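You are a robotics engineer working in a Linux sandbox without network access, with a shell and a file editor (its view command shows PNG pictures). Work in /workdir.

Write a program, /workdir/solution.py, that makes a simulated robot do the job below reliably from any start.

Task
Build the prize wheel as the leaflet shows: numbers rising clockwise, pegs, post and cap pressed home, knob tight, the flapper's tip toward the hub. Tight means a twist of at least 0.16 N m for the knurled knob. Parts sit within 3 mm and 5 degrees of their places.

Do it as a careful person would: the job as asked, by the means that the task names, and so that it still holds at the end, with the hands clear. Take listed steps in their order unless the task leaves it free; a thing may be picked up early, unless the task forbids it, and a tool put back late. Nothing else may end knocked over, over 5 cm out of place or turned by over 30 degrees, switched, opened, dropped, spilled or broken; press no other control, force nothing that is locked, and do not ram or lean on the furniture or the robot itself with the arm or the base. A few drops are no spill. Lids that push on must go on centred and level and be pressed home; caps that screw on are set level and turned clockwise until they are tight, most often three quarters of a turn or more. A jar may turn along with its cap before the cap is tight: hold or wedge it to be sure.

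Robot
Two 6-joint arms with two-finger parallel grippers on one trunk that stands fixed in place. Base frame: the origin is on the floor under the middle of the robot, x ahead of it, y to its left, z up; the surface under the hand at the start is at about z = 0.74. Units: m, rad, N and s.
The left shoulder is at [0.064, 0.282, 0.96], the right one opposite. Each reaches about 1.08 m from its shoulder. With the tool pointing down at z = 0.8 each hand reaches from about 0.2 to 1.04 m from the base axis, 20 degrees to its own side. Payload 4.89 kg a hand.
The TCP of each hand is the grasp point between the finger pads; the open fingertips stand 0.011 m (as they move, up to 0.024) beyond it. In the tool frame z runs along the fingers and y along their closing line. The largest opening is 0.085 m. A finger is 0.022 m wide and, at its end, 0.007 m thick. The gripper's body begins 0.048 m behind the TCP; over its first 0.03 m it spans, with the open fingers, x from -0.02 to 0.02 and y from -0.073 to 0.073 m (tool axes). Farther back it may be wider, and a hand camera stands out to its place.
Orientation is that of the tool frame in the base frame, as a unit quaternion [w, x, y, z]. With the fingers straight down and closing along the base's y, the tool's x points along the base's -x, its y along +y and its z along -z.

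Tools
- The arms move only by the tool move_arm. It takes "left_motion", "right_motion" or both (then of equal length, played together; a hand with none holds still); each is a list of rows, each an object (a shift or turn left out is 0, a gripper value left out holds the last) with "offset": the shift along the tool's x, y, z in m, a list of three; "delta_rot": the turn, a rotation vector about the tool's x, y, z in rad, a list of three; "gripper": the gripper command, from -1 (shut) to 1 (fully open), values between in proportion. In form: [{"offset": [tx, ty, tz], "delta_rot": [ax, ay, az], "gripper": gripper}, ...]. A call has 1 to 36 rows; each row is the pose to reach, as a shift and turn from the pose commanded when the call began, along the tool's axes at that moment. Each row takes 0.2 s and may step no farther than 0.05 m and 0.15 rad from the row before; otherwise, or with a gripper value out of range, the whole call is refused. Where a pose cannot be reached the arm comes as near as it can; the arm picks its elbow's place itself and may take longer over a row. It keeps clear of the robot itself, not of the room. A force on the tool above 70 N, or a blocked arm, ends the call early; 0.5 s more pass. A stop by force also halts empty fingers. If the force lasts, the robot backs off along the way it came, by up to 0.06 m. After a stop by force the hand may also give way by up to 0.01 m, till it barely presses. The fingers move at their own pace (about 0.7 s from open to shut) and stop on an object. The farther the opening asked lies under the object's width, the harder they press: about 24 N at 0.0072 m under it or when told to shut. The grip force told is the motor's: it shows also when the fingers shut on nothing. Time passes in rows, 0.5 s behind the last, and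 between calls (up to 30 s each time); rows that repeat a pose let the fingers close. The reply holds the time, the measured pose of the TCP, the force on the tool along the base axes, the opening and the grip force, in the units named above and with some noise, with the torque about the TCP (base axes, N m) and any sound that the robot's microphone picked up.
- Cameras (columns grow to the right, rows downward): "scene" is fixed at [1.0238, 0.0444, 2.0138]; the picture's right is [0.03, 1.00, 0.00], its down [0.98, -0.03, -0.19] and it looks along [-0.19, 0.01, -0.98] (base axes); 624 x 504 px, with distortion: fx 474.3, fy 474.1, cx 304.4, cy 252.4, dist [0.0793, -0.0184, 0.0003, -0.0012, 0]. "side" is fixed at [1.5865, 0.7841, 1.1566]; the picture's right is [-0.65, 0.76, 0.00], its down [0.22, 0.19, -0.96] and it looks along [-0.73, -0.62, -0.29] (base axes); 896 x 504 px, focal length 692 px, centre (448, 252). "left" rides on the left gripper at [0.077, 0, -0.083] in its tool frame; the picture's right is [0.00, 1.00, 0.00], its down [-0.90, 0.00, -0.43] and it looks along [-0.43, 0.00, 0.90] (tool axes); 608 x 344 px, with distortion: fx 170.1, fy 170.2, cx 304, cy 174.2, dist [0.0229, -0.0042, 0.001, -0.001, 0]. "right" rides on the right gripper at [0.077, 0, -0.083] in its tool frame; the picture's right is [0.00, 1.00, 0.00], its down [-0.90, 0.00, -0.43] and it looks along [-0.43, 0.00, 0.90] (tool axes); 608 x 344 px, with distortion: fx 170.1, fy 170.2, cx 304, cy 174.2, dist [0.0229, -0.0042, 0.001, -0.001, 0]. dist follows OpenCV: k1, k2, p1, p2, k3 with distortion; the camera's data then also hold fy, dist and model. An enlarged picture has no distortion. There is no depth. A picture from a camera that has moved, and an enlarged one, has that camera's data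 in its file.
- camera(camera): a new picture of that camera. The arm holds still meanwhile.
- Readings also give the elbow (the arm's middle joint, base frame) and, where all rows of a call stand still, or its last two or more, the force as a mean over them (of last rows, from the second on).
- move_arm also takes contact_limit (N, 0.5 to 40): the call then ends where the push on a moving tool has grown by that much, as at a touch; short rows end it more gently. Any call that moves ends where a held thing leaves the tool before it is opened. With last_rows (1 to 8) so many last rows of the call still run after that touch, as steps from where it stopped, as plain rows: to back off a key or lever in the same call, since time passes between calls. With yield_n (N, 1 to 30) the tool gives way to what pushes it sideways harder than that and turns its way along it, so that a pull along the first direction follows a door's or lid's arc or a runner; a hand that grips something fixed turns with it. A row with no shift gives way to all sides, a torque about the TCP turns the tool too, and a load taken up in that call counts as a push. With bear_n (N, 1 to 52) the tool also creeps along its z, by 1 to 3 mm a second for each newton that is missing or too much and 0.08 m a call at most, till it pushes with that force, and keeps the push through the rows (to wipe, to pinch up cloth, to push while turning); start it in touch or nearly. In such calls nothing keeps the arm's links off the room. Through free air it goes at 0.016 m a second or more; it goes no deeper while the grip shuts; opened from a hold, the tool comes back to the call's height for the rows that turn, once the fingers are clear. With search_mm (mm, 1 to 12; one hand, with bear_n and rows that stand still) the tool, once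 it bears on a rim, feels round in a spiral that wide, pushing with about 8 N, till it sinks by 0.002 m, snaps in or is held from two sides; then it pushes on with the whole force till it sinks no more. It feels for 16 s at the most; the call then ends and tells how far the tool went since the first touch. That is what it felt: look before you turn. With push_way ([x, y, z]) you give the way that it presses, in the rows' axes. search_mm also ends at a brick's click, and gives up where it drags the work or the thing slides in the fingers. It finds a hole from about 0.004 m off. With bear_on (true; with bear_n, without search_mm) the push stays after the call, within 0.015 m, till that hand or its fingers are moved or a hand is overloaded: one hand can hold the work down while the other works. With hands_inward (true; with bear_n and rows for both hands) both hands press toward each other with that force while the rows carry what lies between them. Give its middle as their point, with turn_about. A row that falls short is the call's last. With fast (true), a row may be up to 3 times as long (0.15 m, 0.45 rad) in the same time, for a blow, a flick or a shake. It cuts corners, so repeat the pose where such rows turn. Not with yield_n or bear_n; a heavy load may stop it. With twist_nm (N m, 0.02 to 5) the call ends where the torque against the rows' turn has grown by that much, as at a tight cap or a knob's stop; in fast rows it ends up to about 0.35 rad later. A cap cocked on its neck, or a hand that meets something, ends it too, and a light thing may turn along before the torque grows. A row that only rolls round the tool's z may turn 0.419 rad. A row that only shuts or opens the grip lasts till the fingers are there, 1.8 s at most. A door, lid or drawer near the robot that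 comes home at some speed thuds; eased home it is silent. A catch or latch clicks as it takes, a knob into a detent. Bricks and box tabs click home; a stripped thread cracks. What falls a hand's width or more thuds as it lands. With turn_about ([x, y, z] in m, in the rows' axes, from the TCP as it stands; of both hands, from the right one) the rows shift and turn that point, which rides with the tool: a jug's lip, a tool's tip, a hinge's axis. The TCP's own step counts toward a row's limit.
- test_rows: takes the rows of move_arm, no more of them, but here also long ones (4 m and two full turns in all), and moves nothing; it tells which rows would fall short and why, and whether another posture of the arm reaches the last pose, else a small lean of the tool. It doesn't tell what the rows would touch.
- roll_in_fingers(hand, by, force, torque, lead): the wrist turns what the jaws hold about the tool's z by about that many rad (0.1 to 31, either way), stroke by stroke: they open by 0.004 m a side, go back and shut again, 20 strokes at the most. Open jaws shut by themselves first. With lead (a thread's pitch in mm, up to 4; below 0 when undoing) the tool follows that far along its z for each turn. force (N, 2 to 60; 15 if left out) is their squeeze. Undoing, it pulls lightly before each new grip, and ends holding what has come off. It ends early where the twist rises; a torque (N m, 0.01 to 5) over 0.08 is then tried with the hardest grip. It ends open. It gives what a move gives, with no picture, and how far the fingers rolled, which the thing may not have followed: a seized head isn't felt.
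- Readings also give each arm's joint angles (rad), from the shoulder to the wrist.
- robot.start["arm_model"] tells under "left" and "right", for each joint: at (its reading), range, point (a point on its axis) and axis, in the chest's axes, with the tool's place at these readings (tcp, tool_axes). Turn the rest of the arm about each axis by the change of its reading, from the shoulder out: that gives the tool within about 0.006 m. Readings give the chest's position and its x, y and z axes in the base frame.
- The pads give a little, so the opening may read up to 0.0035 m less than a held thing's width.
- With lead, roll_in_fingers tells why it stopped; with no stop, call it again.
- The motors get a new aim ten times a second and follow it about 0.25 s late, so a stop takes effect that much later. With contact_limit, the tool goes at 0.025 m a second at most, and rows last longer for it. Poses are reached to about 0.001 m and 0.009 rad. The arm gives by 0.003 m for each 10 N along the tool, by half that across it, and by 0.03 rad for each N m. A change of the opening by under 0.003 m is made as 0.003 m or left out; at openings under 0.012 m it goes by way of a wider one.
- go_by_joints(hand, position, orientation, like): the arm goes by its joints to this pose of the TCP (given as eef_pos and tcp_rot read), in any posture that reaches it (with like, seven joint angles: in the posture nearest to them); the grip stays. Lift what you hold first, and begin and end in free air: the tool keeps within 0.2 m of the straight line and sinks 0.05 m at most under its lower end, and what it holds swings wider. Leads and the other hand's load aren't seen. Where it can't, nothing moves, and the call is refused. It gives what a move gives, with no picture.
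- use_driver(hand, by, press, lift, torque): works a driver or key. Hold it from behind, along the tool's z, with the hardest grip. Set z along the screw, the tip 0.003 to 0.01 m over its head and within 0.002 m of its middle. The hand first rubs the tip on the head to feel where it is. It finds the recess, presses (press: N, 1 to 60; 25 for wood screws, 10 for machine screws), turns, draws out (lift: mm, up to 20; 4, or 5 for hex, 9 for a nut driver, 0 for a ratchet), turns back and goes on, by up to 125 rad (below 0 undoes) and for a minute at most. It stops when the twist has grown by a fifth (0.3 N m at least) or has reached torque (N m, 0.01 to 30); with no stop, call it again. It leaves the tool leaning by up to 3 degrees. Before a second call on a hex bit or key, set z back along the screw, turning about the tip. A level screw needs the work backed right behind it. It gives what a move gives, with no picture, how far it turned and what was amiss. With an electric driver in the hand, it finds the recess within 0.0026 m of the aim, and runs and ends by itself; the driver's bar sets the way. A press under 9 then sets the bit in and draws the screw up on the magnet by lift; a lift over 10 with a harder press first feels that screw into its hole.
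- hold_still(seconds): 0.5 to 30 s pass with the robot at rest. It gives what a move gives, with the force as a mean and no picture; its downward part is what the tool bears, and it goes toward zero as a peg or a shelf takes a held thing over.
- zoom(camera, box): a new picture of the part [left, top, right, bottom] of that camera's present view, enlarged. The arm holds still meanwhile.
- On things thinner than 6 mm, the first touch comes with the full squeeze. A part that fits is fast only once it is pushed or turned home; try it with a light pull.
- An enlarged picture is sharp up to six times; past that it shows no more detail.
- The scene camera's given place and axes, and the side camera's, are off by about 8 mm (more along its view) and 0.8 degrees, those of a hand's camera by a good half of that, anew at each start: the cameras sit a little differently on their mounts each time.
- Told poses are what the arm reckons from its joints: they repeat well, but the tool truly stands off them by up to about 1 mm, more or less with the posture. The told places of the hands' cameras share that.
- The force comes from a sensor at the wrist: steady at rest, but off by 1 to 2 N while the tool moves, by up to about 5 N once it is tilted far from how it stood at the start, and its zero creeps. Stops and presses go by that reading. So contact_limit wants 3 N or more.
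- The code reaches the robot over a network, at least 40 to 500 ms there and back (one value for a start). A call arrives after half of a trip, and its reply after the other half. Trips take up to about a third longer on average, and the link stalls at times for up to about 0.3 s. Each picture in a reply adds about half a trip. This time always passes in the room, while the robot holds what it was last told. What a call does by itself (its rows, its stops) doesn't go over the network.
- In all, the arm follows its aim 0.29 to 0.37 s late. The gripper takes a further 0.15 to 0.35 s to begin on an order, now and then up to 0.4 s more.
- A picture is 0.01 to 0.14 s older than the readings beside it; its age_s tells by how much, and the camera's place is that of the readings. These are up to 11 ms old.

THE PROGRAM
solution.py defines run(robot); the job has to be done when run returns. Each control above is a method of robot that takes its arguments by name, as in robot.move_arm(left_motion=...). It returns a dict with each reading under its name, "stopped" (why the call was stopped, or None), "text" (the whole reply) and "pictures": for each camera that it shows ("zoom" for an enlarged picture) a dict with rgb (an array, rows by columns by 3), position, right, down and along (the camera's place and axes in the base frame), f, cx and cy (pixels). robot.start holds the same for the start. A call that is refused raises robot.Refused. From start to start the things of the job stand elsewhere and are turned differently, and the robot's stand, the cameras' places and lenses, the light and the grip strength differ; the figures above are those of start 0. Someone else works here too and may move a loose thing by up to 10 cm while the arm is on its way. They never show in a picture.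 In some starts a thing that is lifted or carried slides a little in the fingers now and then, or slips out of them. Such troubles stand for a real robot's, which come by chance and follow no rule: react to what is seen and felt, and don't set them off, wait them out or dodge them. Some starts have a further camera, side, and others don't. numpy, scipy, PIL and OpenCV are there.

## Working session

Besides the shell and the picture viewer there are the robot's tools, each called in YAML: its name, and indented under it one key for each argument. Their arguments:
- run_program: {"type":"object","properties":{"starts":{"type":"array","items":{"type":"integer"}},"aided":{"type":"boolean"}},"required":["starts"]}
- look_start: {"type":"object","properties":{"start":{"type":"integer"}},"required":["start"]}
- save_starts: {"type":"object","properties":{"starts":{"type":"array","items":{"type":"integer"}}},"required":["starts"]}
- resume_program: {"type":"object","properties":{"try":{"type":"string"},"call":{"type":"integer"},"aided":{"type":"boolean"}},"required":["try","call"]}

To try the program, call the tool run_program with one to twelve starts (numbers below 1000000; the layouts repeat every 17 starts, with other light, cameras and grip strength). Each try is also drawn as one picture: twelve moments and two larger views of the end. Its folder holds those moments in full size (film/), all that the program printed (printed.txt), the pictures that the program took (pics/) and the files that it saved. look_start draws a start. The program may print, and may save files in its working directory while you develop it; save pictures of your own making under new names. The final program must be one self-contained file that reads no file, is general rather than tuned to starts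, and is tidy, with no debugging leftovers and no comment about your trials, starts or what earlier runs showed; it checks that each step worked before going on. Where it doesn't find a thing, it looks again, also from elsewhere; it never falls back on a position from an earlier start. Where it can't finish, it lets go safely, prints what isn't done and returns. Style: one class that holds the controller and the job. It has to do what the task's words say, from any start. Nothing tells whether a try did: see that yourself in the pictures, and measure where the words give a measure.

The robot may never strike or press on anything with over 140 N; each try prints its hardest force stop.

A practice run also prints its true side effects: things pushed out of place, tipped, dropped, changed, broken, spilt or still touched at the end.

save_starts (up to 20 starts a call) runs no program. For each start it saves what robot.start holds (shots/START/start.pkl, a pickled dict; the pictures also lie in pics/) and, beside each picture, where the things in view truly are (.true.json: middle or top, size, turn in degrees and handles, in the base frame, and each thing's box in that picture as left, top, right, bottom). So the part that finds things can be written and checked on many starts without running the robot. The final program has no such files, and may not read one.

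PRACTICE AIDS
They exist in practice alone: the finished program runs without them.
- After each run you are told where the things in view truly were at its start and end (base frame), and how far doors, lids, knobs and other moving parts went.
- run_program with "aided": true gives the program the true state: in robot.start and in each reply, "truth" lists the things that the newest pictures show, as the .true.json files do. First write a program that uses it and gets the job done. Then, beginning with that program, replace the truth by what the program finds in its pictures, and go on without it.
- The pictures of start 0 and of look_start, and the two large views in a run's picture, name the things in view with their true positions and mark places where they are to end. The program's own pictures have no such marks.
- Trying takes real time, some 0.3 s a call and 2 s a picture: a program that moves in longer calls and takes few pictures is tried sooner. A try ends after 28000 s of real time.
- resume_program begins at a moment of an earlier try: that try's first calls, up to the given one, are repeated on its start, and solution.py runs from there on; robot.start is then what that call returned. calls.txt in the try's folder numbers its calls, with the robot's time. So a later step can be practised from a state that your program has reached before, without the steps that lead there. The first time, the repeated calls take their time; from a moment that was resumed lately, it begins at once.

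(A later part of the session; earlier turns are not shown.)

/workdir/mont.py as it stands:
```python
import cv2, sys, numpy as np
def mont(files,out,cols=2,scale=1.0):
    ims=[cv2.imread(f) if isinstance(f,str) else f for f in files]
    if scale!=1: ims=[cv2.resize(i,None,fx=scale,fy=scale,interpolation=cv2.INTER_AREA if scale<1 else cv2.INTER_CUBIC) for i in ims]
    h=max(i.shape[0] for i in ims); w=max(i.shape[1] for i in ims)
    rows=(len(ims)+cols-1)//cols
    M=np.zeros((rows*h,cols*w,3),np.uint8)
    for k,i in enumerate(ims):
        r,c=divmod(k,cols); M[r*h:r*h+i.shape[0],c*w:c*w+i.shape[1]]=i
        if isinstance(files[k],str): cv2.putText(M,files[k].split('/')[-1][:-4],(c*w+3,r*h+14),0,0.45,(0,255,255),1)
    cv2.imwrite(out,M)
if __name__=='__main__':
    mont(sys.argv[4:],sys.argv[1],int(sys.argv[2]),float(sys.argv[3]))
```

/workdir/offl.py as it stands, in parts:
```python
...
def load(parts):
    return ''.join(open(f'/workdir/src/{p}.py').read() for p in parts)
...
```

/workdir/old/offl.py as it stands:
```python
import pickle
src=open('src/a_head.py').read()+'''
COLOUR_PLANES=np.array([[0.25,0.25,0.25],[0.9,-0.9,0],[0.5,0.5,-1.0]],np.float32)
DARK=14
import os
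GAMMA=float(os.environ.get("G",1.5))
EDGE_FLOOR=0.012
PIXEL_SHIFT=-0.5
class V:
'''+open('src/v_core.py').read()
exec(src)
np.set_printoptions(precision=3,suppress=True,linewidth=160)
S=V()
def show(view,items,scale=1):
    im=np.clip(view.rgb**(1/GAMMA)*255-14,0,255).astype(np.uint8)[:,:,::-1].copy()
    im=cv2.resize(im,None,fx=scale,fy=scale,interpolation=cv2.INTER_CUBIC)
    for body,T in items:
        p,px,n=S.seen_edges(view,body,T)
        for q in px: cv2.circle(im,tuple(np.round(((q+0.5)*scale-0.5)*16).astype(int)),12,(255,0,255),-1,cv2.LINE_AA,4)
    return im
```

```bash
cd /workdir; cat src/f_find.py src/g_plan.py; cat offl.py t_plan.py
```

```text
    # ------------------------------------------------------------ finding things on the table

    def chart(self, views):
        """The table from above: each cell's colour against that of the bare table around it."""
        cells = np.c_[grid(*map(np.arange, CHART_SIZE)) * CELL + CHART_CORNER, np.full(np.prod(CHART_SIZE), CHART_LEVEL)]
        total = np.zeros((*CHART_SIZE, 4), np.float32)
        for view in views:
            pixels = self.project(view, cells).reshape(*CHART_SIZE, 2).astype(np.float32)
            weight = np.clip(np.minimum(pixels, view.size - 1 - pixels).min(-1), 0, 99).astype(np.float32)
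            weight *= (view.f / norm(cells - view.pose[:3, 3]).reshape(CHART_SIZE) * MM) ** 4
            weight[self.shadow(view.arms, view.pose[:3, 3], 3)] = 0
            total += np.dstack([cv2.remap(view.rgb, pixels, None, cv2.INTER_LINEAR), weight > 0]) * weight[..., None]
        shown = total[..., 3] > 0
        light = np.log(np.maximum(total[..., :3], 1e-15) / np.maximum(total[..., 3:], 1e-12)) / GAMMA
        smooth = cv2.GaussianBlur(light, (0, 0), 0.8)
        slope = np.hypot(cv2.Sobel(smooth, -1, 1, 0), cv2.Sobel(smooth, -1, 0, 1)).max(-1) / 8
        flat = cv2.morphologyEx(np.uint8(shown & (slope < 0.02)), cv2.MORPH_OPEN, np.ones((5, 5), np.uint8))
        bare = self.largest(flat)
        limits = [np.flatnonzero(count > 0.4 * count.max())[[0, -1]] for count in
                  (np.ptp(np.where(bare, k, k[bare].mean()), axis=1 - a) * (bare.mean(1 - a) > 0.1)
                   for a, k in enumerate(np.indices(CHART_SIZE)[::-1]))]
        top = np.zeros(CHART_SIZE, bool)
        top[slice(*limits[0]), slice(*limits[1])] = True
        known = np.dstack([light, np.ones(CHART_SIZE, np.float32)]) * (bare & top)[..., None]
        around = cv2.GaussianBlur(known, (0, 0), 6) + 0.02 * cv2.GaussianBlur(known, (0, 0), 20) \
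            + 1e-4 * known.mean((0, 1))
        return Record(tones=(light - around[..., :3] / around[..., 3:]) @ TONE_PLANES.T, free=top & shown,
                      bare=bare, views=views, limits=np.array(limits).T * CELL + CHART_CORNER)

    @staticmethod
    def largest(mask):
        _, labels, sizes, _ = cv2.connectedComponentsWithStats(np.uint8(mask), connectivity=4)
        return labels == 1 + np.r_[sizes[1:, cv2.CC_STAT_AREA], 0].argmax()

    @staticmethod
    def shadow(solids, eye, border=0):
        """The chart's cells that the solids cover, as seen from the eye."""
        mask = np.zeros(CHART_SIZE, np.uint8)
        for s in solids:
            rays = s.corners - eye
            flat = eye[:2] + rays[:, :2] * (eye[2] - CHART_LEVEL) / np.maximum(-rays[:, 2:], 0.01)
            cells = np.int32(np.round(8 * (flat - CHART_CORNER)[:, ::-1] / CELL))
            cv2.fillConvexPoly(mask, cv2.convexHull(np.ascontiguousarray(cells)), 1, shift=3)
        return cv2.dilate(mask, np.ones((2 * border + 1,) * 2, np.uint8)) > 0

    @staticmethod
    def likeness(tones, colour):
        middle, spread = COLOURS[colour]
        return np.float32(1 / (1 + (((tones - middle) / spread) ** 2).sum(-1) ** 2))

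    def spot(self, chart, sort):
        """The free place whose colours best fill the sort's outline and end there: pose and merit."""
        like = self.likeness(chart.tones, sort.colour) * chart.free
        solids = placed(sort.body.solids, sort.rest)
        half = int(sort.radius / CELL) + 6
        patch = cv2.boxFilter(like, -1, (half, half))
        rows, columns = np.nonzero(patch >= 0.25 * patch.max())
        first = np.maximum([rows.min() - half, columns.min() - half], 0)
        like = like[first[0]:rows.max() + half, first[1]:columns.max() + half]
        best = (-1.0,)
        for spin in spins(sort.turns):
            inside = np.zeros((2 * half + 1,) * 2, np.uint8)
            for s in placed(solids, spin):
                cells = np.int32(np.round(8 * (s.corners[:, 1::-1] / CELL + half)))
                cv2.fillConvexPoly(inside, cv2.convexHull(np.ascontiguousarray(cells)), 1, shift=3)
            border = cv2.dilate(inside, np.ones((7, 7), np.uint8)) - inside
            kernel = np.float32(inside / inside.sum() - 0.7 * border / border.sum())
            _, merit, _, cell = cv2.minMaxLoc(cv2.filter2D(like, -1, kernel, borderType=cv2.BORDER_CONSTANT))
            if merit > best[0]:
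                best = merit, shift(*(CHART_CORNER + (first + cell[::-1]) * CELL), TABLE) @ spin @ sort.rest
        return best[::-1]

    def spot_leaflet(self, chart):
        """The leaflet's foot is the straight edge that its bluish paper turns toward the base."""
        paper = np.uint8((chart.tones[..., 1:].sum(-1) < -0.06) & chart.free)
        for change, size in ((cv2.MORPH_OPEN, 2), (cv2.MORPH_CLOSE, 5)):
            paper = cv2.morphologyEx(paper, change, np.ones((size, size), np.uint8))
        outline = cv2.findContours(np.uint8(self.largest(paper)), cv2.RETR_EXTERNAL, cv2.CHAIN_APPROX_NONE)[0]
        points = np.vstack(outline or [np.zeros((1, 1, 2))])[:, 0, ::-1] * CELL + CHART_CORNER
        facing = np.arctan2(*(self.things["base"].T[:2, 3] - points.mean(0))[::-1])
        lines = []
        for angle in facing + span(40 * DEG, 0.5 * DEG):
            ahead = points @ polar(1, angle)
            lines += [(angle, points[np.abs(ahead - level) < 3 * MM]) for level in ahead.max() - np.arange(40) * CELL]
        angle, foot = max(lines, key=lambda line: len(line[1]))
        middle = np.percentile(foot, (2, 98), axis=0).mean(0)
        return shift(*middle, TABLE) @ turn(z=angle) @ LEAN, len(foot) * CELL / 0.42

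    def best_view(self, views, T, radius):
        """The most enlarged view that shows this much around T, else the one that shows the most."""
        def worth(view):
            pixel, scale = self.project(view, T[:3, 3]), view.f / norm(T[:3, 3] - view.pose[:3, 3])
            room = np.minimum(pixel, view.size - pixel).min() / scale
            return min(room, radius), round(np.log(scale), 1), room
        return max(views, key=worth)

    def find(self, chart, name):
        """Looks for a thing in the free part of the chart. Returns its pose, or None."""
        sort = KINDS[name]
        if name == "post" and "rack" in self.things:
            rack = self.things["rack"].T
            guesses, merit = [rack @ shift(end * POST_IN_RACK * MM, 0, 15 * MM) for end in (-1, 1)], 1.0
        else:
            T, merit = self.spot_leaflet(chart) if name == "leaflet" else self.spot(chart, sort)
            guesses = [T, T @ shift(z=40 * MM) @ turn(x=np.pi)] if sort.body is PEG else [T]
        fits = []
        for T in guesses:
            view = self.best_view(chart.views, T, min(sort.radius, 0.22))
            view.screens = self.solids(without=[name])
            if sort.body is WHEEL:
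                T = self.wheel_by_holes(view, self.match(view, WHEEL, T, 6 * MM)[0], 30 * DEG)
            slide = np.clip(0.15 * sort.radius, 3 * MM, 9 * MM)
            fits.append(self.match(view, sort.body, T, slide, 0 if sort.turns == 1 else 2.5 / sort.turns))
        T, support = max(fits, key=lambda fit: fit[1])
        self.note("find", name, merit, support)
        return T if merit > 0.2 and support > 0.4 else None

    def wheel_by_holes(self, view, T, swing):
        """The wheel turned, within the swing, so that its holes lie on the darkest spots."""
        turned = [T @ turn(z=angle) for angle in span(swing, 0.5 * DEG)]
        mouths = np.array([carry(t, np.c_[HOLES, np.full(6, 12)] * MM) for t in turned])
        light = np.log(self.sample(cv2.GaussianBlur(view.rgb, (0, 0), 1), self.project(view, mouths))).mean(-1)
        return turned[(light - np.median(light, 0)).sum(1).argmin()]

    def chart_things(self, views, names):
        """Finds the named things, the large ones first, beside all others. Returns those not found."""
        chart = self.chart(views)
        for name in names:
            self.things.pop(name, None)
        order = [name for name in KINDS if name in names]
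        for name in [None] + order:
            T = name and self.find(chart, name)
            if T is not None:
                self.set_thing(name, T)
            for eye in {tuple(view.pose[:3, 3]) for view in views}:
                chart.free &= ~self.shadow(self.solids(), np.array(eye), 1)
        return [name for name in order if name not in self.things], chart

    # ------------------------------------------------------------ planning

    def seats(self, name):
        """The poses, in the frame of the thing that takes it, in which the part may be fitted."""
        host, seats = SEATS[name]
        if name in SEGMENTS[1:]:
            first = self.things[SEGMENTS[0]].seat
            seats = np.array([turn(z=-60 * DEG * SEGMENTS.index(name)) @ first])
        for peg in PEGS if name in PEGS else ():
            if self.things[peg].seat is not None:
                seats = seats[norm(seats[:, :3, 3] - self.things[peg].seat[:3, 3]) > 20 * MM]
        return host, seats

    def hold_costs(self, name, poses, solids, wanted=True, spare=6 * MM):
        """For each hand, grasp and pose of the part, the effort of holding it there."""
        holds = KINDS[name].holds
        costs = np.full((2, len(holds), len(poses)), np.inf)
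        for k, hand in enumerate(HANDS):
            for width in {hold.width for hold in holds}:
                chosen = np.flatnonzero(np.broadcast_to(wanted, costs.shape[:2])[k] & [hold.width == width for hold in holds])
                if len(chosen):
                    tools = np.vstack([poses @ holds[g].tool for g in chosen])
                    costs[k, chosen] = self.effort(hand, tools, width + spare, solids).reshape(len(chosen), -1)
        return costs

    def takes(self, name, T, solids):
        """The alike poses of a part that rests at T, and the effort of taking it by each hand and grasp."""
        sort = KINDS[name]
        poses = T @ ROUND if sort.turns == 1 else T[None]
        leaning = np.array([(hold.tilt / (45 * DEG)) ** 2 for hold in sort.holds]) * (0.2 if name in PEGS else 0.8)
        return poses, self.hold_costs(name, poses, solids) + leaning[:, None]

    def finishes(self, name, wanted):
        """For each hand and grasp the least effort of fitting the part, its seat, and by how much the
        wheel has to be turned first."""
        host, seats = self.seats(name)
        leans = np.array([np.arccos(-hold.tool[2, 2]) for hold in KINDS[name].holds])
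        wanted = wanted & (leans < (1 if name == "knob" else 66) * DEG)
        start = self.things[host].T
        best = Record(cost=np.full(wanted.shape, np.inf), seat=np.zeros((*wanted.shape, 4, 4)), turn=np.zeros(wanted.shape))
        period = 360 if name in SEGMENTS[1:] or (name in PEGS and len(seats) < len(SEATS[name][1])) else 60
        for angle in wrap(np.arange(0, period if host == "wheel" else 1, 30) * DEG, period * DEG):
            self.set_thing(host, start @ turn(z=angle))
            costs = self.hold_costs(name, self.things[host].T @ seats, self.solids([name]), wanted)
            least = costs.min(2) + (angle != 0) * (TURN_COST + 0.1 * abs(angle))
            better = least < best.cost
            best.cost[better], best.seat[better], best.turn[better] = least[better], seats[costs.argmin(2)][better], angle
            if best.cost.min() < TURN_COST and not wanted.all():
                break
        self.set_thing(host, start)
        return best

    def free_spots(self, name, count=14):
        """Places on the table, near the arms, where the part is in nothing's way."""
        spots = grid(*[np.arange(low + 0.08, high - 0.08, 0.02) for low, high in self.table.T])
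        centres = np.c_[spots, np.full(len(spots), TABLE + 8 * MM)]
        solids = self.solids([name]) + placed(BUILT, self.things["base"].T)
        spare = gaps(solids, centres, np.full(len(spots), KINDS[name].radius), 0.06)
        far = np.array([norm(spots - (SHOULDER * MIRROR[hand])[:2]) for hand in HANDS])
        chosen = []
        for distance in (far.max(0), far[0] + 0.5 * far[1], far[1] + 0.5 * far[0]):
            merit = np.where(spare > 15 * MM, 3 * spare - distance, -np.inf)
            for _ in range(count // 3):
                for spot in chosen:
                    merit[norm(spots - spot) < 0.07] = -np.inf
                if np.isfinite(merit.max()):
                    chosen.append(spots[merit.argmax()])
        return chosen

    def plan(self, name, aside=False):
        """The part's next move: into its seat, else to a place from where it can get there. None if no
        hand can take it."""
        sort, solids = KINDS[name], self.solids()
        poses, take = self.takes(name, self.things[name].T, solids)
        first = take.min(2)
        if not np.isfinite(first).any():
            return None

        def move(costs, **rest):
            k, g = np.unravel_index(costs.argmin(), costs.shape)
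            return Record(name=name, hand=HANDS[k], hold=sort.holds[g], part=poses[take[k, g].argmin()],
                          cost=costs[k, g], **{key: value[k, g] for key, value in rest.items()})

        best = Record(cost=np.inf)
        if not aside:
            end = self.finishes(name, np.isfinite(first))
            best = move(first + end.cost, seat=end.seat, turn=end.turn)
            if best.cost < STAGE_COST + first.min() + 1:
                return best
        last = np.zeros(first.shape) if aside else self.finishes(name, np.ones(first.shape, bool)).cost
        solids = self.solids([name])
        for spot in self.free_spots(name):
            poses_there = shift(*spot, TABLE) @ spins(12) @ sort.rest
            there = self.hold_costs(name, poses_there, solids, np.isfinite(first) | np.isfinite(last))
            onward = (there + last[..., None]).min((0, 1))
            costs = first[..., None] + there + (onward.min() if sort.turns == 1 else onward) + STAGE_COST
            if costs.min() < best.cost:
                best = move(costs.min(2), place=poses_there[costs.argmin(2)])
        return best if np.isfinite(best.cost) else None

import pickle,time,sys
from mont import mont
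def load(parts):
    return ''.join(open(f'/workdir/src/{p}.py').read() for p in parts)
exec(load(['a_head','b_kit'])+'class V:\n'+load(['d_arm','e_fit','f_find','g_plan'])+"""
    def note(self,*a): self.notes.append(a)
    def set_thing(self,name,T,seat=None):
        old=self.things.get(name)
        if seat is None and old is not None: seat=old.seat
        self.things[name]=Record(T=T,seat=seat,solids=placed(KINDS[name].body.solids+(SKIRT if name=='wheel' and seat is not None else []),T))
        for n,t in self.things.items():
            if t.seat is not None and SEATS[n][0]==name: self.set_thing(n,T@t.seat)
""")
np.set_printoptions(precision=3,suppress=True,linewidth=160)
def to8(im): return np.clip(np.maximum(im,0)**(1/GAMMA)*255-14,0,255).astype(np.uint8)[:,:,::-1].copy()
from offl import *
S=V()
st=pickle.load(open('shots/0/start.pkl','rb'))
for h in HANDS:
    q=st[h+'_tcp_rot']; T=pose(st[h+'_eef_pos'],Rotation.from_quat([*q[1:],q[0]]).as_matrix())
    j=S.joints_for(h,T[None]); print(j,st[h+'_joint angles'],np.abs(S.arm_at(h,j)[0]-T).max())
    T=T@turn(0.3,-0.4,1); print(np.abs(S.arm_at(h,S.joints_for(h,T[None]))[0]-T).max())
for s in map(int,sys.argv[1:]) if len(sys.argv)>1 else range(17):
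    S.things={}; S.notes=[]
    G=pickle.load(open(f'survey/layout{s}.pkl','rb'))
    for n,T in G.items(): S.set_thing(n,T)
    b=G['base'][:2,3]; S.table=np.array([[b[0]-0.42,b[1]-0.58],[b[0]+0.4,b[1]+0.6]])
    out=[];t0=time.time()
    for n in ['bearing','wheel',*SEGMENTS,*PEGS,'cover','knob','post','flapper','cap']:
        txt=n[:3]+n[-1]+':'
        for k in range(3):
            m=S.plan(n)
            if m is None: txt+='NONE'; S.set_thing(n,S.things[SEATS[n][0]].T@S.seats(n)[1][0],S.seats(n)[1][0]); break
            txt+='%s%+d/%.1f'%(m.hand[0].upper(),round(m.hold.tilt/DEG),m.cost)
            if hasattr(m,'place'):
                S.set_thing(n,m.place); txt+='>(%.2f,%.2f)'%tuple(m.place[:2,3]); continue
            host=SEATS[n][0]
            if m.turn: S.set_thing(host,S.things[host].T@turn(z=m.turn)); txt+='T%d'%round(m.turn/DEG)
            S.set_thing(n,S.things[host].T@m.seat,m.seat); break
        out.append(txt)
    print(s,'%.0fs'%(time.time()-t0),' '.join(out),flush=True)
```

```bash
cd /workdir; cat solution.py; ls old; cat old/ba.py; cat old/exlib.py | head -150; cat t_find.py
```

```text
import numpy as np, time, pickle
from scipy.spatial.transform import Rotation as Rot
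def quat2R(q): return Rot.from_quat([q[1],q[2],q[3],q[0]]).as_matrix()
def Rz(a): return Rot.from_rotvec([0,0,a]).as_matrix()
def Ry(a): return Rot.from_rotvec([0,a,0]).as_matrix()
DOWN=np.diag([-1.,1,-1])
class Ex:
    def __init__(s,robot): s.r=robot; s.last=dict(robot.start)
    def pose(s,h): return np.array(s.last[h+'_eef_pos']),quat2R(s.last[h+'_tcp_rot'])
    def upd(s,r):
        s.last.update(r); return r
    def go(s,h,p,R=None,grip=None,step=0.04,hold=1,**kw):
        p0,R0=s.pose(h)
        if R is None: R=R0
        d=R0.T@(np.array(p)-p0); w=Rot.from_matrix(R0.T@R).as_rotvec()
        n=int(max(1,np.ceil(np.linalg.norm(d)/step),np.ceil(np.linalg.norm(w)/0.14)))
        rows=[{'offset':(d*k/n).tolist(),'delta_rot':(w*k/n).tolist()} for k in list(range(1,n+1))+[n]*hold]
        if grip is not None:
            for x in rows: x['gripper']=grip
        t=time.time()
        r=s.upd(s.r.move_arm(**{h+'_motion':rows},**kw))
        p1,R1=s.pose(h)
        print(h,'go',np.round(p,4),'err',np.round((p1-p)*1000,1),np.round(Rot.from_matrix(R.T@R1).as_rotvec(),4),'F',r.get(h+'_force'),'w',r.get(h+'_width'),r.get(h+'_finger_force'),r['stopped'],'t',r['time'],'real %.1f'%(time.time()-t),list(r['pictures']))
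        return r
    def shot(e,cam,tag,box=None):
        r=e.r.camera(camera=cam) if box is None else e.r.zoom(camera=cam,box=[float(b) for b in box])
        p=r['pictures'][cam if box is None else 'zoom']
        if not hasattr(e,'log'): e.log=[]
        e.log.append(dict(tag=tag,cam=cam,pic=p,pose=e.pose(cam) if cam in('left','right') else None,w=e.last.get(cam+'_width'),lp=e.pose('left'),lw=e.last['left_width']))
        return p
    def zoomat(e,h,tag,P,rad):
        if h in ('left','right'):
            p,R=e.pose(h); c=R.T@(np.array(P)-p)-[0.077,0,-0.083]
            x=c[1]; y=c@[-0.903,0,-0.43]; z=c@[-0.43,0,0.903]; f,cx,cy,W,H=170,304,174,608,344
        else:
            k=e.r.start['pictures'][h]; c=np.array(P)-k['position']; x,y,z=c@k['right'],c@k['down'],c@k['along']; f,cx,cy=k['f'],k['cx'],k['cy']; H,W=k['rgb'].shape[:2]
        u=cx+f*x/z; v=cy+f*y/z; s=max(H/12,f*rad/z)
        e.shot(h,tag,[max(0,u-s*W/H),max(0,v-s),min(W,u+s*W/H),min(H,v+s)])
def Rx(a): return Rot.from_rotvec([a,0,0]).as_matrix()
def run(robot):
    e=Ex(robot)
    for h,y in (('left',0.45),('right',-0.45)):
        p,_=e.pose(h); e.go(h,[p[0],p[1],1.12],DOWN); e.go(h,[0.42,y,1.12],DOWN)
    p=e.shot('scene','full'); H,W=p['rgb'].shape[:2]
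    for i in range(3):
        for j in range(3):
            e.shot('scene','tile',[j*0.3*W,i*0.3*H,(j*0.3+0.4)*W,(i*0.3+0.4)*H])
    pickle.dump(e.log,open('survey.pkl','wb'))
    if abs(robot.start['left_eef_pos'][0]-0.6433)<2e-4:
        for k in range(10):
            r=e.upd(robot.move_arm(left_motion=[{'offset':[0.0002,0.0001,0.003*(-1)**k]}])); print('jump',r['left_eef_pos'],r['left_tcp_rot'])
        for k in range(6):
            r=e.upd(robot.move_arm(left_motion=[{'offset':[0.0002,0.0001,0.004*(-1)**k]},{'offset':[0.0002,0.0001,0]}])); print('bob',r['left_eef_pos'],r['left_tcp_rot'])
        for k in range(6):
            r=e.upd(robot.move_arm(left_motion=[{'offset':[0.0,0.0,0.0015*(-1)**k],'delta_rot':[0.002,0,0]}])); print('rot',r['left_eef_pos'],r['left_tcp_rot'])
ba.py
det1.py
det2.py
exlib.py
geo.py
metro1.py
metro2.py
metro3.py
metro4.py
metro5.py
metro6.py
offl.py
ortho.py
src
from offl import *
from scipy.spatial import cKDTree
from mont import mont
def twistT(t): return pose(t[:3],turn(*t[3:])[:3,:3])
def fingers(d):
    P=pose(*d['pose']); w=d['w']*500; tip=11+np.sqrt(57.15**2-(w-4.9)**2)-43
    out=[]
    for s in (-1,1):
        out.append(solid(np.array([[x,s*y,z] for x in(-13,13) for y,z in[(w-1.5,tip+2),(w+10,tip+2),(w+35,-30),(w+35,-60),(w-1.5,-60)]])*MM))
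    return [(P,out)]
def mkview(d,corr=None):
    v=S.view_of(d['pic']); v.cam=d['cam']; v.screens=fingers(d) if d['pose'] is not None else []
    if corr is not None: v.pose=v.told@twistT(corr[v.cam])
    return v
def adjust(views,build,D,free,T,axes,corr,fit_cam,reaches=(6,5,4,3,2,2),verbose=True):
    cams=sorted({v.cam for v in views}) if fit_cam else []
    D=dict(D); corr={k:np.array(v,float) for k,v in corr.items()}
    for reach in reaches:
        b=build(D); Js=[];Rs=[];Ws=[]
        bs=[build({**D,k:D[k]+0.1}) for k in free]
        nv=len(views); n=len(free)+len(axes)+6*len(cams)
        H=np.zeros((n+6*nv,n+6*nv)); g=np.zeros(n+6*nv); rms=[]
        for i,v in enumerate(views):
            v.off=getattr(v,'off',np.zeros(6))
            v.pose=v.told@twistT(corr[v.cam]+v.off)
            rows,miss,w=S.edge_rows(v,b,T,reach)
            if len(rows)<10: continue
            p,px,nn=S.seen_edges(v,b,T)
            J=np.zeros((len(p),n+6*nv))
            for k,bb in enumerate(bs):
                p2,px2,n2=S.seen_edges(v,bb,T)
                dd,ii=cKDTree(p2).query(p)
                J[:,k]=np.where(dd<0.00025,((px2[ii]-px)*nn).sum(1),0)/0.1
            J[:,len(free):len(free)+len(axes)]=rows[:,axes]*MM
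            Rc=v.pose[:3,:3]; C=-np.c_[rows[:,:3]@Rc,np.cross(p-v.pose[:3,3],rows[:,:3])@Rc]*MM
            if cams:
                k=len(free)+len(axes)+6*cams.index(v.cam); J[:,k:k+6]=C
            J[:,n+6*i:n+6*i+6]=C
            w=w/(1+(miss/(0.4*reach))**2)
            H+=J.T@(J*w[:,None]); g+=J.T@(w*miss); rms.append(np.sqrt((w*miss**2).sum()/w.sum()))
        pr=np.tile([1/.3**2]*3+[1/.7**2]*3,nv)*4
        H[n:,n:]+=np.diag(pr); g[n:]-=pr*np.concatenate([getattr(v,'off') for v in views])/MM
        H[:n,:n]+=np.eye(n)*0.05
        x=np.linalg.solve(H,g)
        for k,key in enumerate(free): D[key]+=x[k]
        t=np.zeros(6); t[axes]=x[len(free):len(free)+len(axes)]*MM; T=nudged(T,t)
        for j,c in enumerate(cams): k=len(free)+len(axes)+6*j; corr[c]+=x[k:k+6]*MM
        for i,v in enumerate(views): v.off=v.off+x[n+6*i:n+6*i+6]*MM
    if verbose:
        print({k:round(float(D[k]),2) for k in free},T[:3,3]*1000,rotvec(T),'rms %.2f'%np.mean(rms),'offs',np.std([v.off for v in views],0)*1000)
        if cams: print({c:corr[c]*1000 for c in cams})
    return D,T,corr
import numpy as np, time, pickle
from scipy.spatial.transform import Rotation as Rot
def quat2R(q): return Rot.from_quat([q[1],q[2],q[3],q[0]]).as_matrix()
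def Rz(a): return Rot.from_rotvec([0,0,a]).as_matrix()
def Ry(a): return Rot.from_rotvec([0,a,0]).as_matrix()
DOWN=np.diag([-1.,1,-1])
class Ex:
    def __init__(s,robot): s.r=robot; s.last=dict(robot.start)
    def pose(s,h): return np.array(s.last[h+'_eef_pos']),quat2R(s.last[h+'_tcp_rot'])
    def upd(s,r):
        s.last.update(r); return r
    def go(s,h,p,R=None,grip=None,step=0.04,hold=1,**kw):
        p0,R0=s.pose(h)
        if R is None: R=R0
        d=R0.T@(np.array(p)-p0); w=Rot.from_matrix(R0.T@R).as_rotvec()
        n=int(max(1,np.ceil(np.linalg.norm(d)/step),np.ceil(np.linalg.norm(w)/0.14)))
        rows=[{'offset':(d*k/n).tolist(),'delta_rot':(w*k/n).tolist()} for k in list(range(1,n+1))+[n]*hold]
        if grip is not None:
            for x in rows: x['gripper']=grip
        t=time.time()
        r=s.upd(s.r.move_arm(**{h+'_motion':rows},**kw))
        p1,R1=s.pose(h)
        print(h,'go',np.round(p,4),'err',np.round((p1-p)*1000,1),np.round(Rot.from_matrix(R.T@R1).as_rotvec(),4),'F',r.get(h+'_force'),'w',r.get(h+'_width'),r.get(h+'_finger_force'),r['stopped'],'t',r['time'],'real %.1f'%(time.time()-t),list(r['pictures']))
        return r
    def shot(e,cam,tag,box=None):
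        r=e.r.camera(camera=cam) if box is None else e.r.zoom(camera=cam,box=[float(b) for b in box])
        p=r['pictures'][cam if box is None else 'zoom']
        if not hasattr(e,'log'): e.log=[]
        e.log.append(dict(tag=tag,cam=cam,pic=p,pose=e.pose(cam) if cam in('left','right') else None,w=e.last.get(cam+'_width'),lp=e.pose('left'),lw=e.last['left_width']))
        return p
    def zoomat(e,h,tag,P,rad):
        if h in ('left','right'):
            p,R=e.pose(h); c=R.T@(np.array(P)-p)-[0.077,0,-0.083]
            x=c[1]; y=c@[-0.903,0,-0.43]; z=c@[-0.43,0,0.903]; f,cx,cy,W,H=170,304,174,608,344
        else:
            k=e.r.start['pictures'][h]; c=np.array(P)-k['position']; x,y,z=c@k['right'],c@k['down'],c@k['along']; f,cx,cy=k['f'],k['cx'],k['cy']; H,W=k['rgb'].shape[:2]
        u=cx+f*x/z; v=cy+f*y/z; s=max(H/12,f*rad/z)
        e.shot(h,tag,[max(0,u-s*W/H),max(0,v-s),min(W,u+s*W/H),min(H,v+s)])
def Rx(a): return Rot.from_rotvec([a,0,0]).as_matrix()
from offl import *
TR=pickle.load(open('truth.pkl','rb'))
ims=[];ST={}
for s in map(int,sys.argv[1:]) if len(sys.argv)>1 else range(17):
    S=V(); S.things={}; S.notes=[]
    L=pickle.load(open(f'survey/{s}.pkl','rb'))
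    views=[S.view_of(d['pic']) for d in L]
    for v in views: v.arms=[x for h in HANDS for x in placed(HAND,PARKED[h])]
    t=time.time()
    miss,chart=S.chart_things(views,list(KINDS))
    print(s,'%.1fs'%(time.time()-t),miss,chart.limits.ravel(),' '.join('%s %.2f/%.2f'%(n[1][:3]+n[1][-1],n[2],n[3]) for n in S.notes if n[2]<0.55 or n[3]<0.7))
    im=np.clip(np.exp(chart.tones@np.linalg.inv(TONE_PLANES).T)*150,0,255).astype(np.uint8)[:,:,::-1].copy()
    im=cv2.resize(im,None,fx=2,fy=2,interpolation=cv2.INTER_CUBIC)
    eye=views[0].pose[:3,3]
    for n,th in S.things.items():
        m=cv2.erode(np.uint8(S.shadow(th.solids[:1] if n=='leaflet' else th.solids,eye)),np.ones((3,3),np.uint8))>0; ST.setdefault(n if n[:3]!='peg' else 'peg',[]).append(np.percentile(chart.tones[m&(np.arange(600)[:,None]*CELL+0.1>chart.limits[0,0])],[15,50,85],axis=0))
        p,_=outline_of(KINDS[n].body,carry(inverse(th.T),eye)); p=carry(th.T,p); r=p-eye
        q=(eye[:2]+r[:,:2]*(eye[2]-CHART_LEVEL)/-r[:,2:]-CHART_CORNER)/CELL*2+0.5
        for a in q[::2]: cv2.circle(im,(int(a[1]*16),int(a[0]*16)),10,(255,0,255),-1,cv2.LINE_AA,4)
    cv2.imwrite(f'view/f{s}.png',im); ims.append(im[100:1100,100:1500])
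    pickle.dump({n:t.T for n,t in S.things.items()},open(f'survey/found{s}.pkl','wb'))
mont(ims[:9],'view/a.png',3,0.48)
if ims[9:]: mont(ims[9:],'view/b.png',3,0.48)
```

View /workdir/start0/pics/000_scene.png

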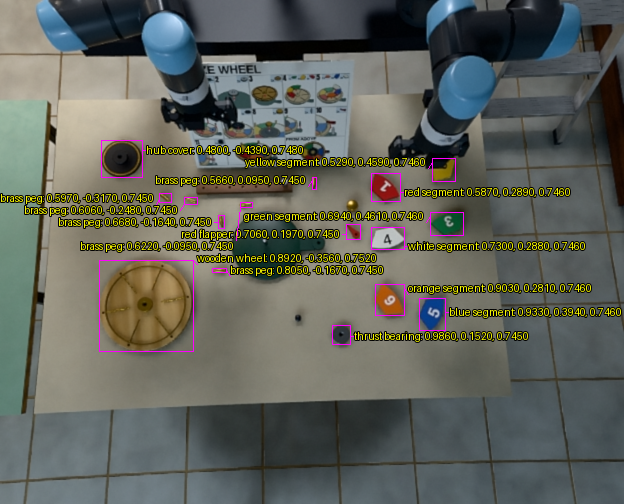

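View /workdir/start0/pics/000_side.png

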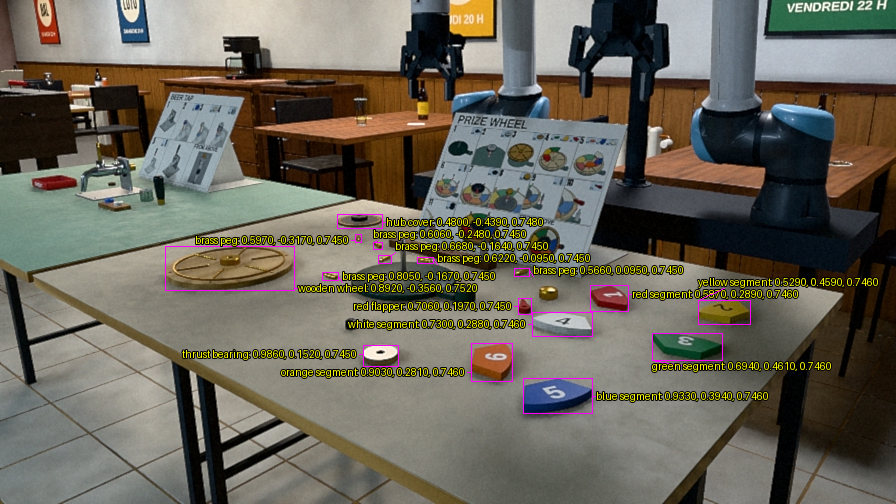

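```bash
cd /workdir; python3 - <<'E'
import pickle,numpy as np
from scipy.spatial.transform import Rotation as R
np.set_printoptions(precision=4,suppress=True,linewidth=170)
for s in range(17):
    st=pickle.load(open(f'shots/{s}/start.pkl','rb'))
    o=[]
    for h in('left','right'):
        q=st[h+'_tcp_rot']; M=R.from_quat([*q[1:],q[0]]).as_matrix(); p=st['pictures'][h]
        o+=[M.T@(np.array(p['position'])-st[h+'_eef_pos']),M.T@p['along']]
    if s<6 or s>14: print(s,*o,round(p['f'],1),p['rgb'].shape,st['chest position'],st['left_eef_pos'],st['right_eef_pos'],list(st['pictures']))
print(p['right'],p['position'],p.keys())
print(min(pickle.load(open(f'shots/{s}/start.pkl','rb'))[h+'_eef_pos'][2] for s in range(17) for h in('left','right')))
E
head -5 runs/005_start0/calls.txt; ls runs/005_start0 view | head -60
```

```text
0 [ 0.0765  0.0001 -0.0822] [-0.4301  0.0013  0.9028] [ 0.0765  0.0003 -0.0832] [-0.4308  0.0005  0.9024] 170.1 (344, 608, 3) [-0.0, -0.0002, 0.9599] [0.6433, 0.3045, 1.0855] [0.5412, -0.1445, 1.0589] ['scene', 'right', 'left', 'side']
1 [ 0.0768  0.     -0.0823] [-0.4299 -0.0006  0.9028] [ 0.0765  0.0002 -0.0834] [-0.4304 -0.0015  0.9026] 170.1 (344, 608, 3) [-0.0001, 0.0001, 0.9602] [0.6603, 0.2515, 0.9936] [0.6362, -0.376, 1.012] ['scene', 'right', 'left', 'side']
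2 [ 0.0769  0.0001 -0.0824] [-0.4302  0.0003  0.9028] [ 0.0769  0.0003 -0.0832] [-0.4308 -0.0007  0.9024] 170.1 (344, 608, 3) [-0.0, -0.0, 0.9599] [0.537, 0.1617, 1.0332] [0.6248, -0.2753, 0.9918] ['scene', 'right', 'left', 'side']
3 [ 0.0764 -0.0001 -0.0821] [-0.4304 -0.0002  0.9027] [ 0.0766 -0.0005 -0.0833] [-0.4314  0.0002  0.9022] 170.1 (344, 608, 3) [-0.0001, -0.0001, 0.96] [0.4956, 0.2623, 1.0796] [0.6496, -0.3005, 1.0019] ['scene', 'right', 'left', 'side']
4 [ 0.0768  0.0002 -0.0822] [-0.4291 -0.0004  0.9033] [ 0.077   0.0005 -0.0833] [-0.4284 -0.001   0.9036] 170.1 (344, 608, 3) [-0.0001, -0.0, 0.9599] [0.6301, 0.2326, 1.0262] [0.6323, -0.2422, 1.034] ['scene', 'right', 'left', 'side']
5 [ 0.0767  0.     -0.0824] [-0.4306 -0.0006  0.9026] [ 0.0767  0.0001 -0.0835] [-0.4306 -0.0002  0.9025] 170.1 (344, 608, 3) [-0.0, -0.0002, 0.96] [0.6696, 0.3796, 1.0146] [0.5465, -0.1228, 1.0616] ['scene', 'right', 'left', 'side']
15 [ 0.0768  0.0001 -0.0823] [-0.4295  0.0011  0.9031] [ 0.0768  0.0005 -0.0835] [-0.4288  0.0008  0.9034] 170.1 (344, 608, 3) [0.0001, 0.0, 0.9601] [0.5848, 0.1006, 1.0586] [0.6213, -0.4709, 1.0474] ['scene', 'right', 'left', 'side']
16 [ 0.077   0.     -0.0824] [-0.4308  0.0003  0.9024] [ 0.0773  0.0003 -0.083 ] [-0.4311  0.0011  0.9023] 170.1 (344, 608, 3) [-0.0001, 0.0001, 0.9601] [0.5515, 0.0996, 1.0603] [0.628, -0.3886, 1.051] ['scene', 'right', 'left', 'side']
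[-0.0016  1.     -0.0015] [ 0.5507 -0.3881  1.134 ] dict_keys(['position', 'right', 'down', 'along', 'f', 'cx', 'cy', 'fy', 'dist', 'model', 'age_s', 'rgb'])
0.9901
1 2.7 s move_arm
2 4.5 s move_arm
3 7.0 s move_arm
4 7.1 s zoom
5 8.5 s move_arm
runs/005_start0:
calls.txt
film
film.png
metro.pkl
pics
printed.txt
solution.py

view:
a.png
b.png
c.png
d.png
f0.png
f1.png
f10.png
f11.png
f12.png
f13.png
f14.png
f15.png
f16.png
f2.png
f3.png
f4.png
f5.png
f6.png
f7.png
f8.png
f9.png
o0.png
o1.png
o10.png
o11.png
o12.png
o13.png
o14.png
o15.png
o16.png
o2.png
o3.png
o4.png
o5.png
o6.png
o7.png
o8.png
o9.png
scenes0.png
scenes1.png
scenes2.png
```

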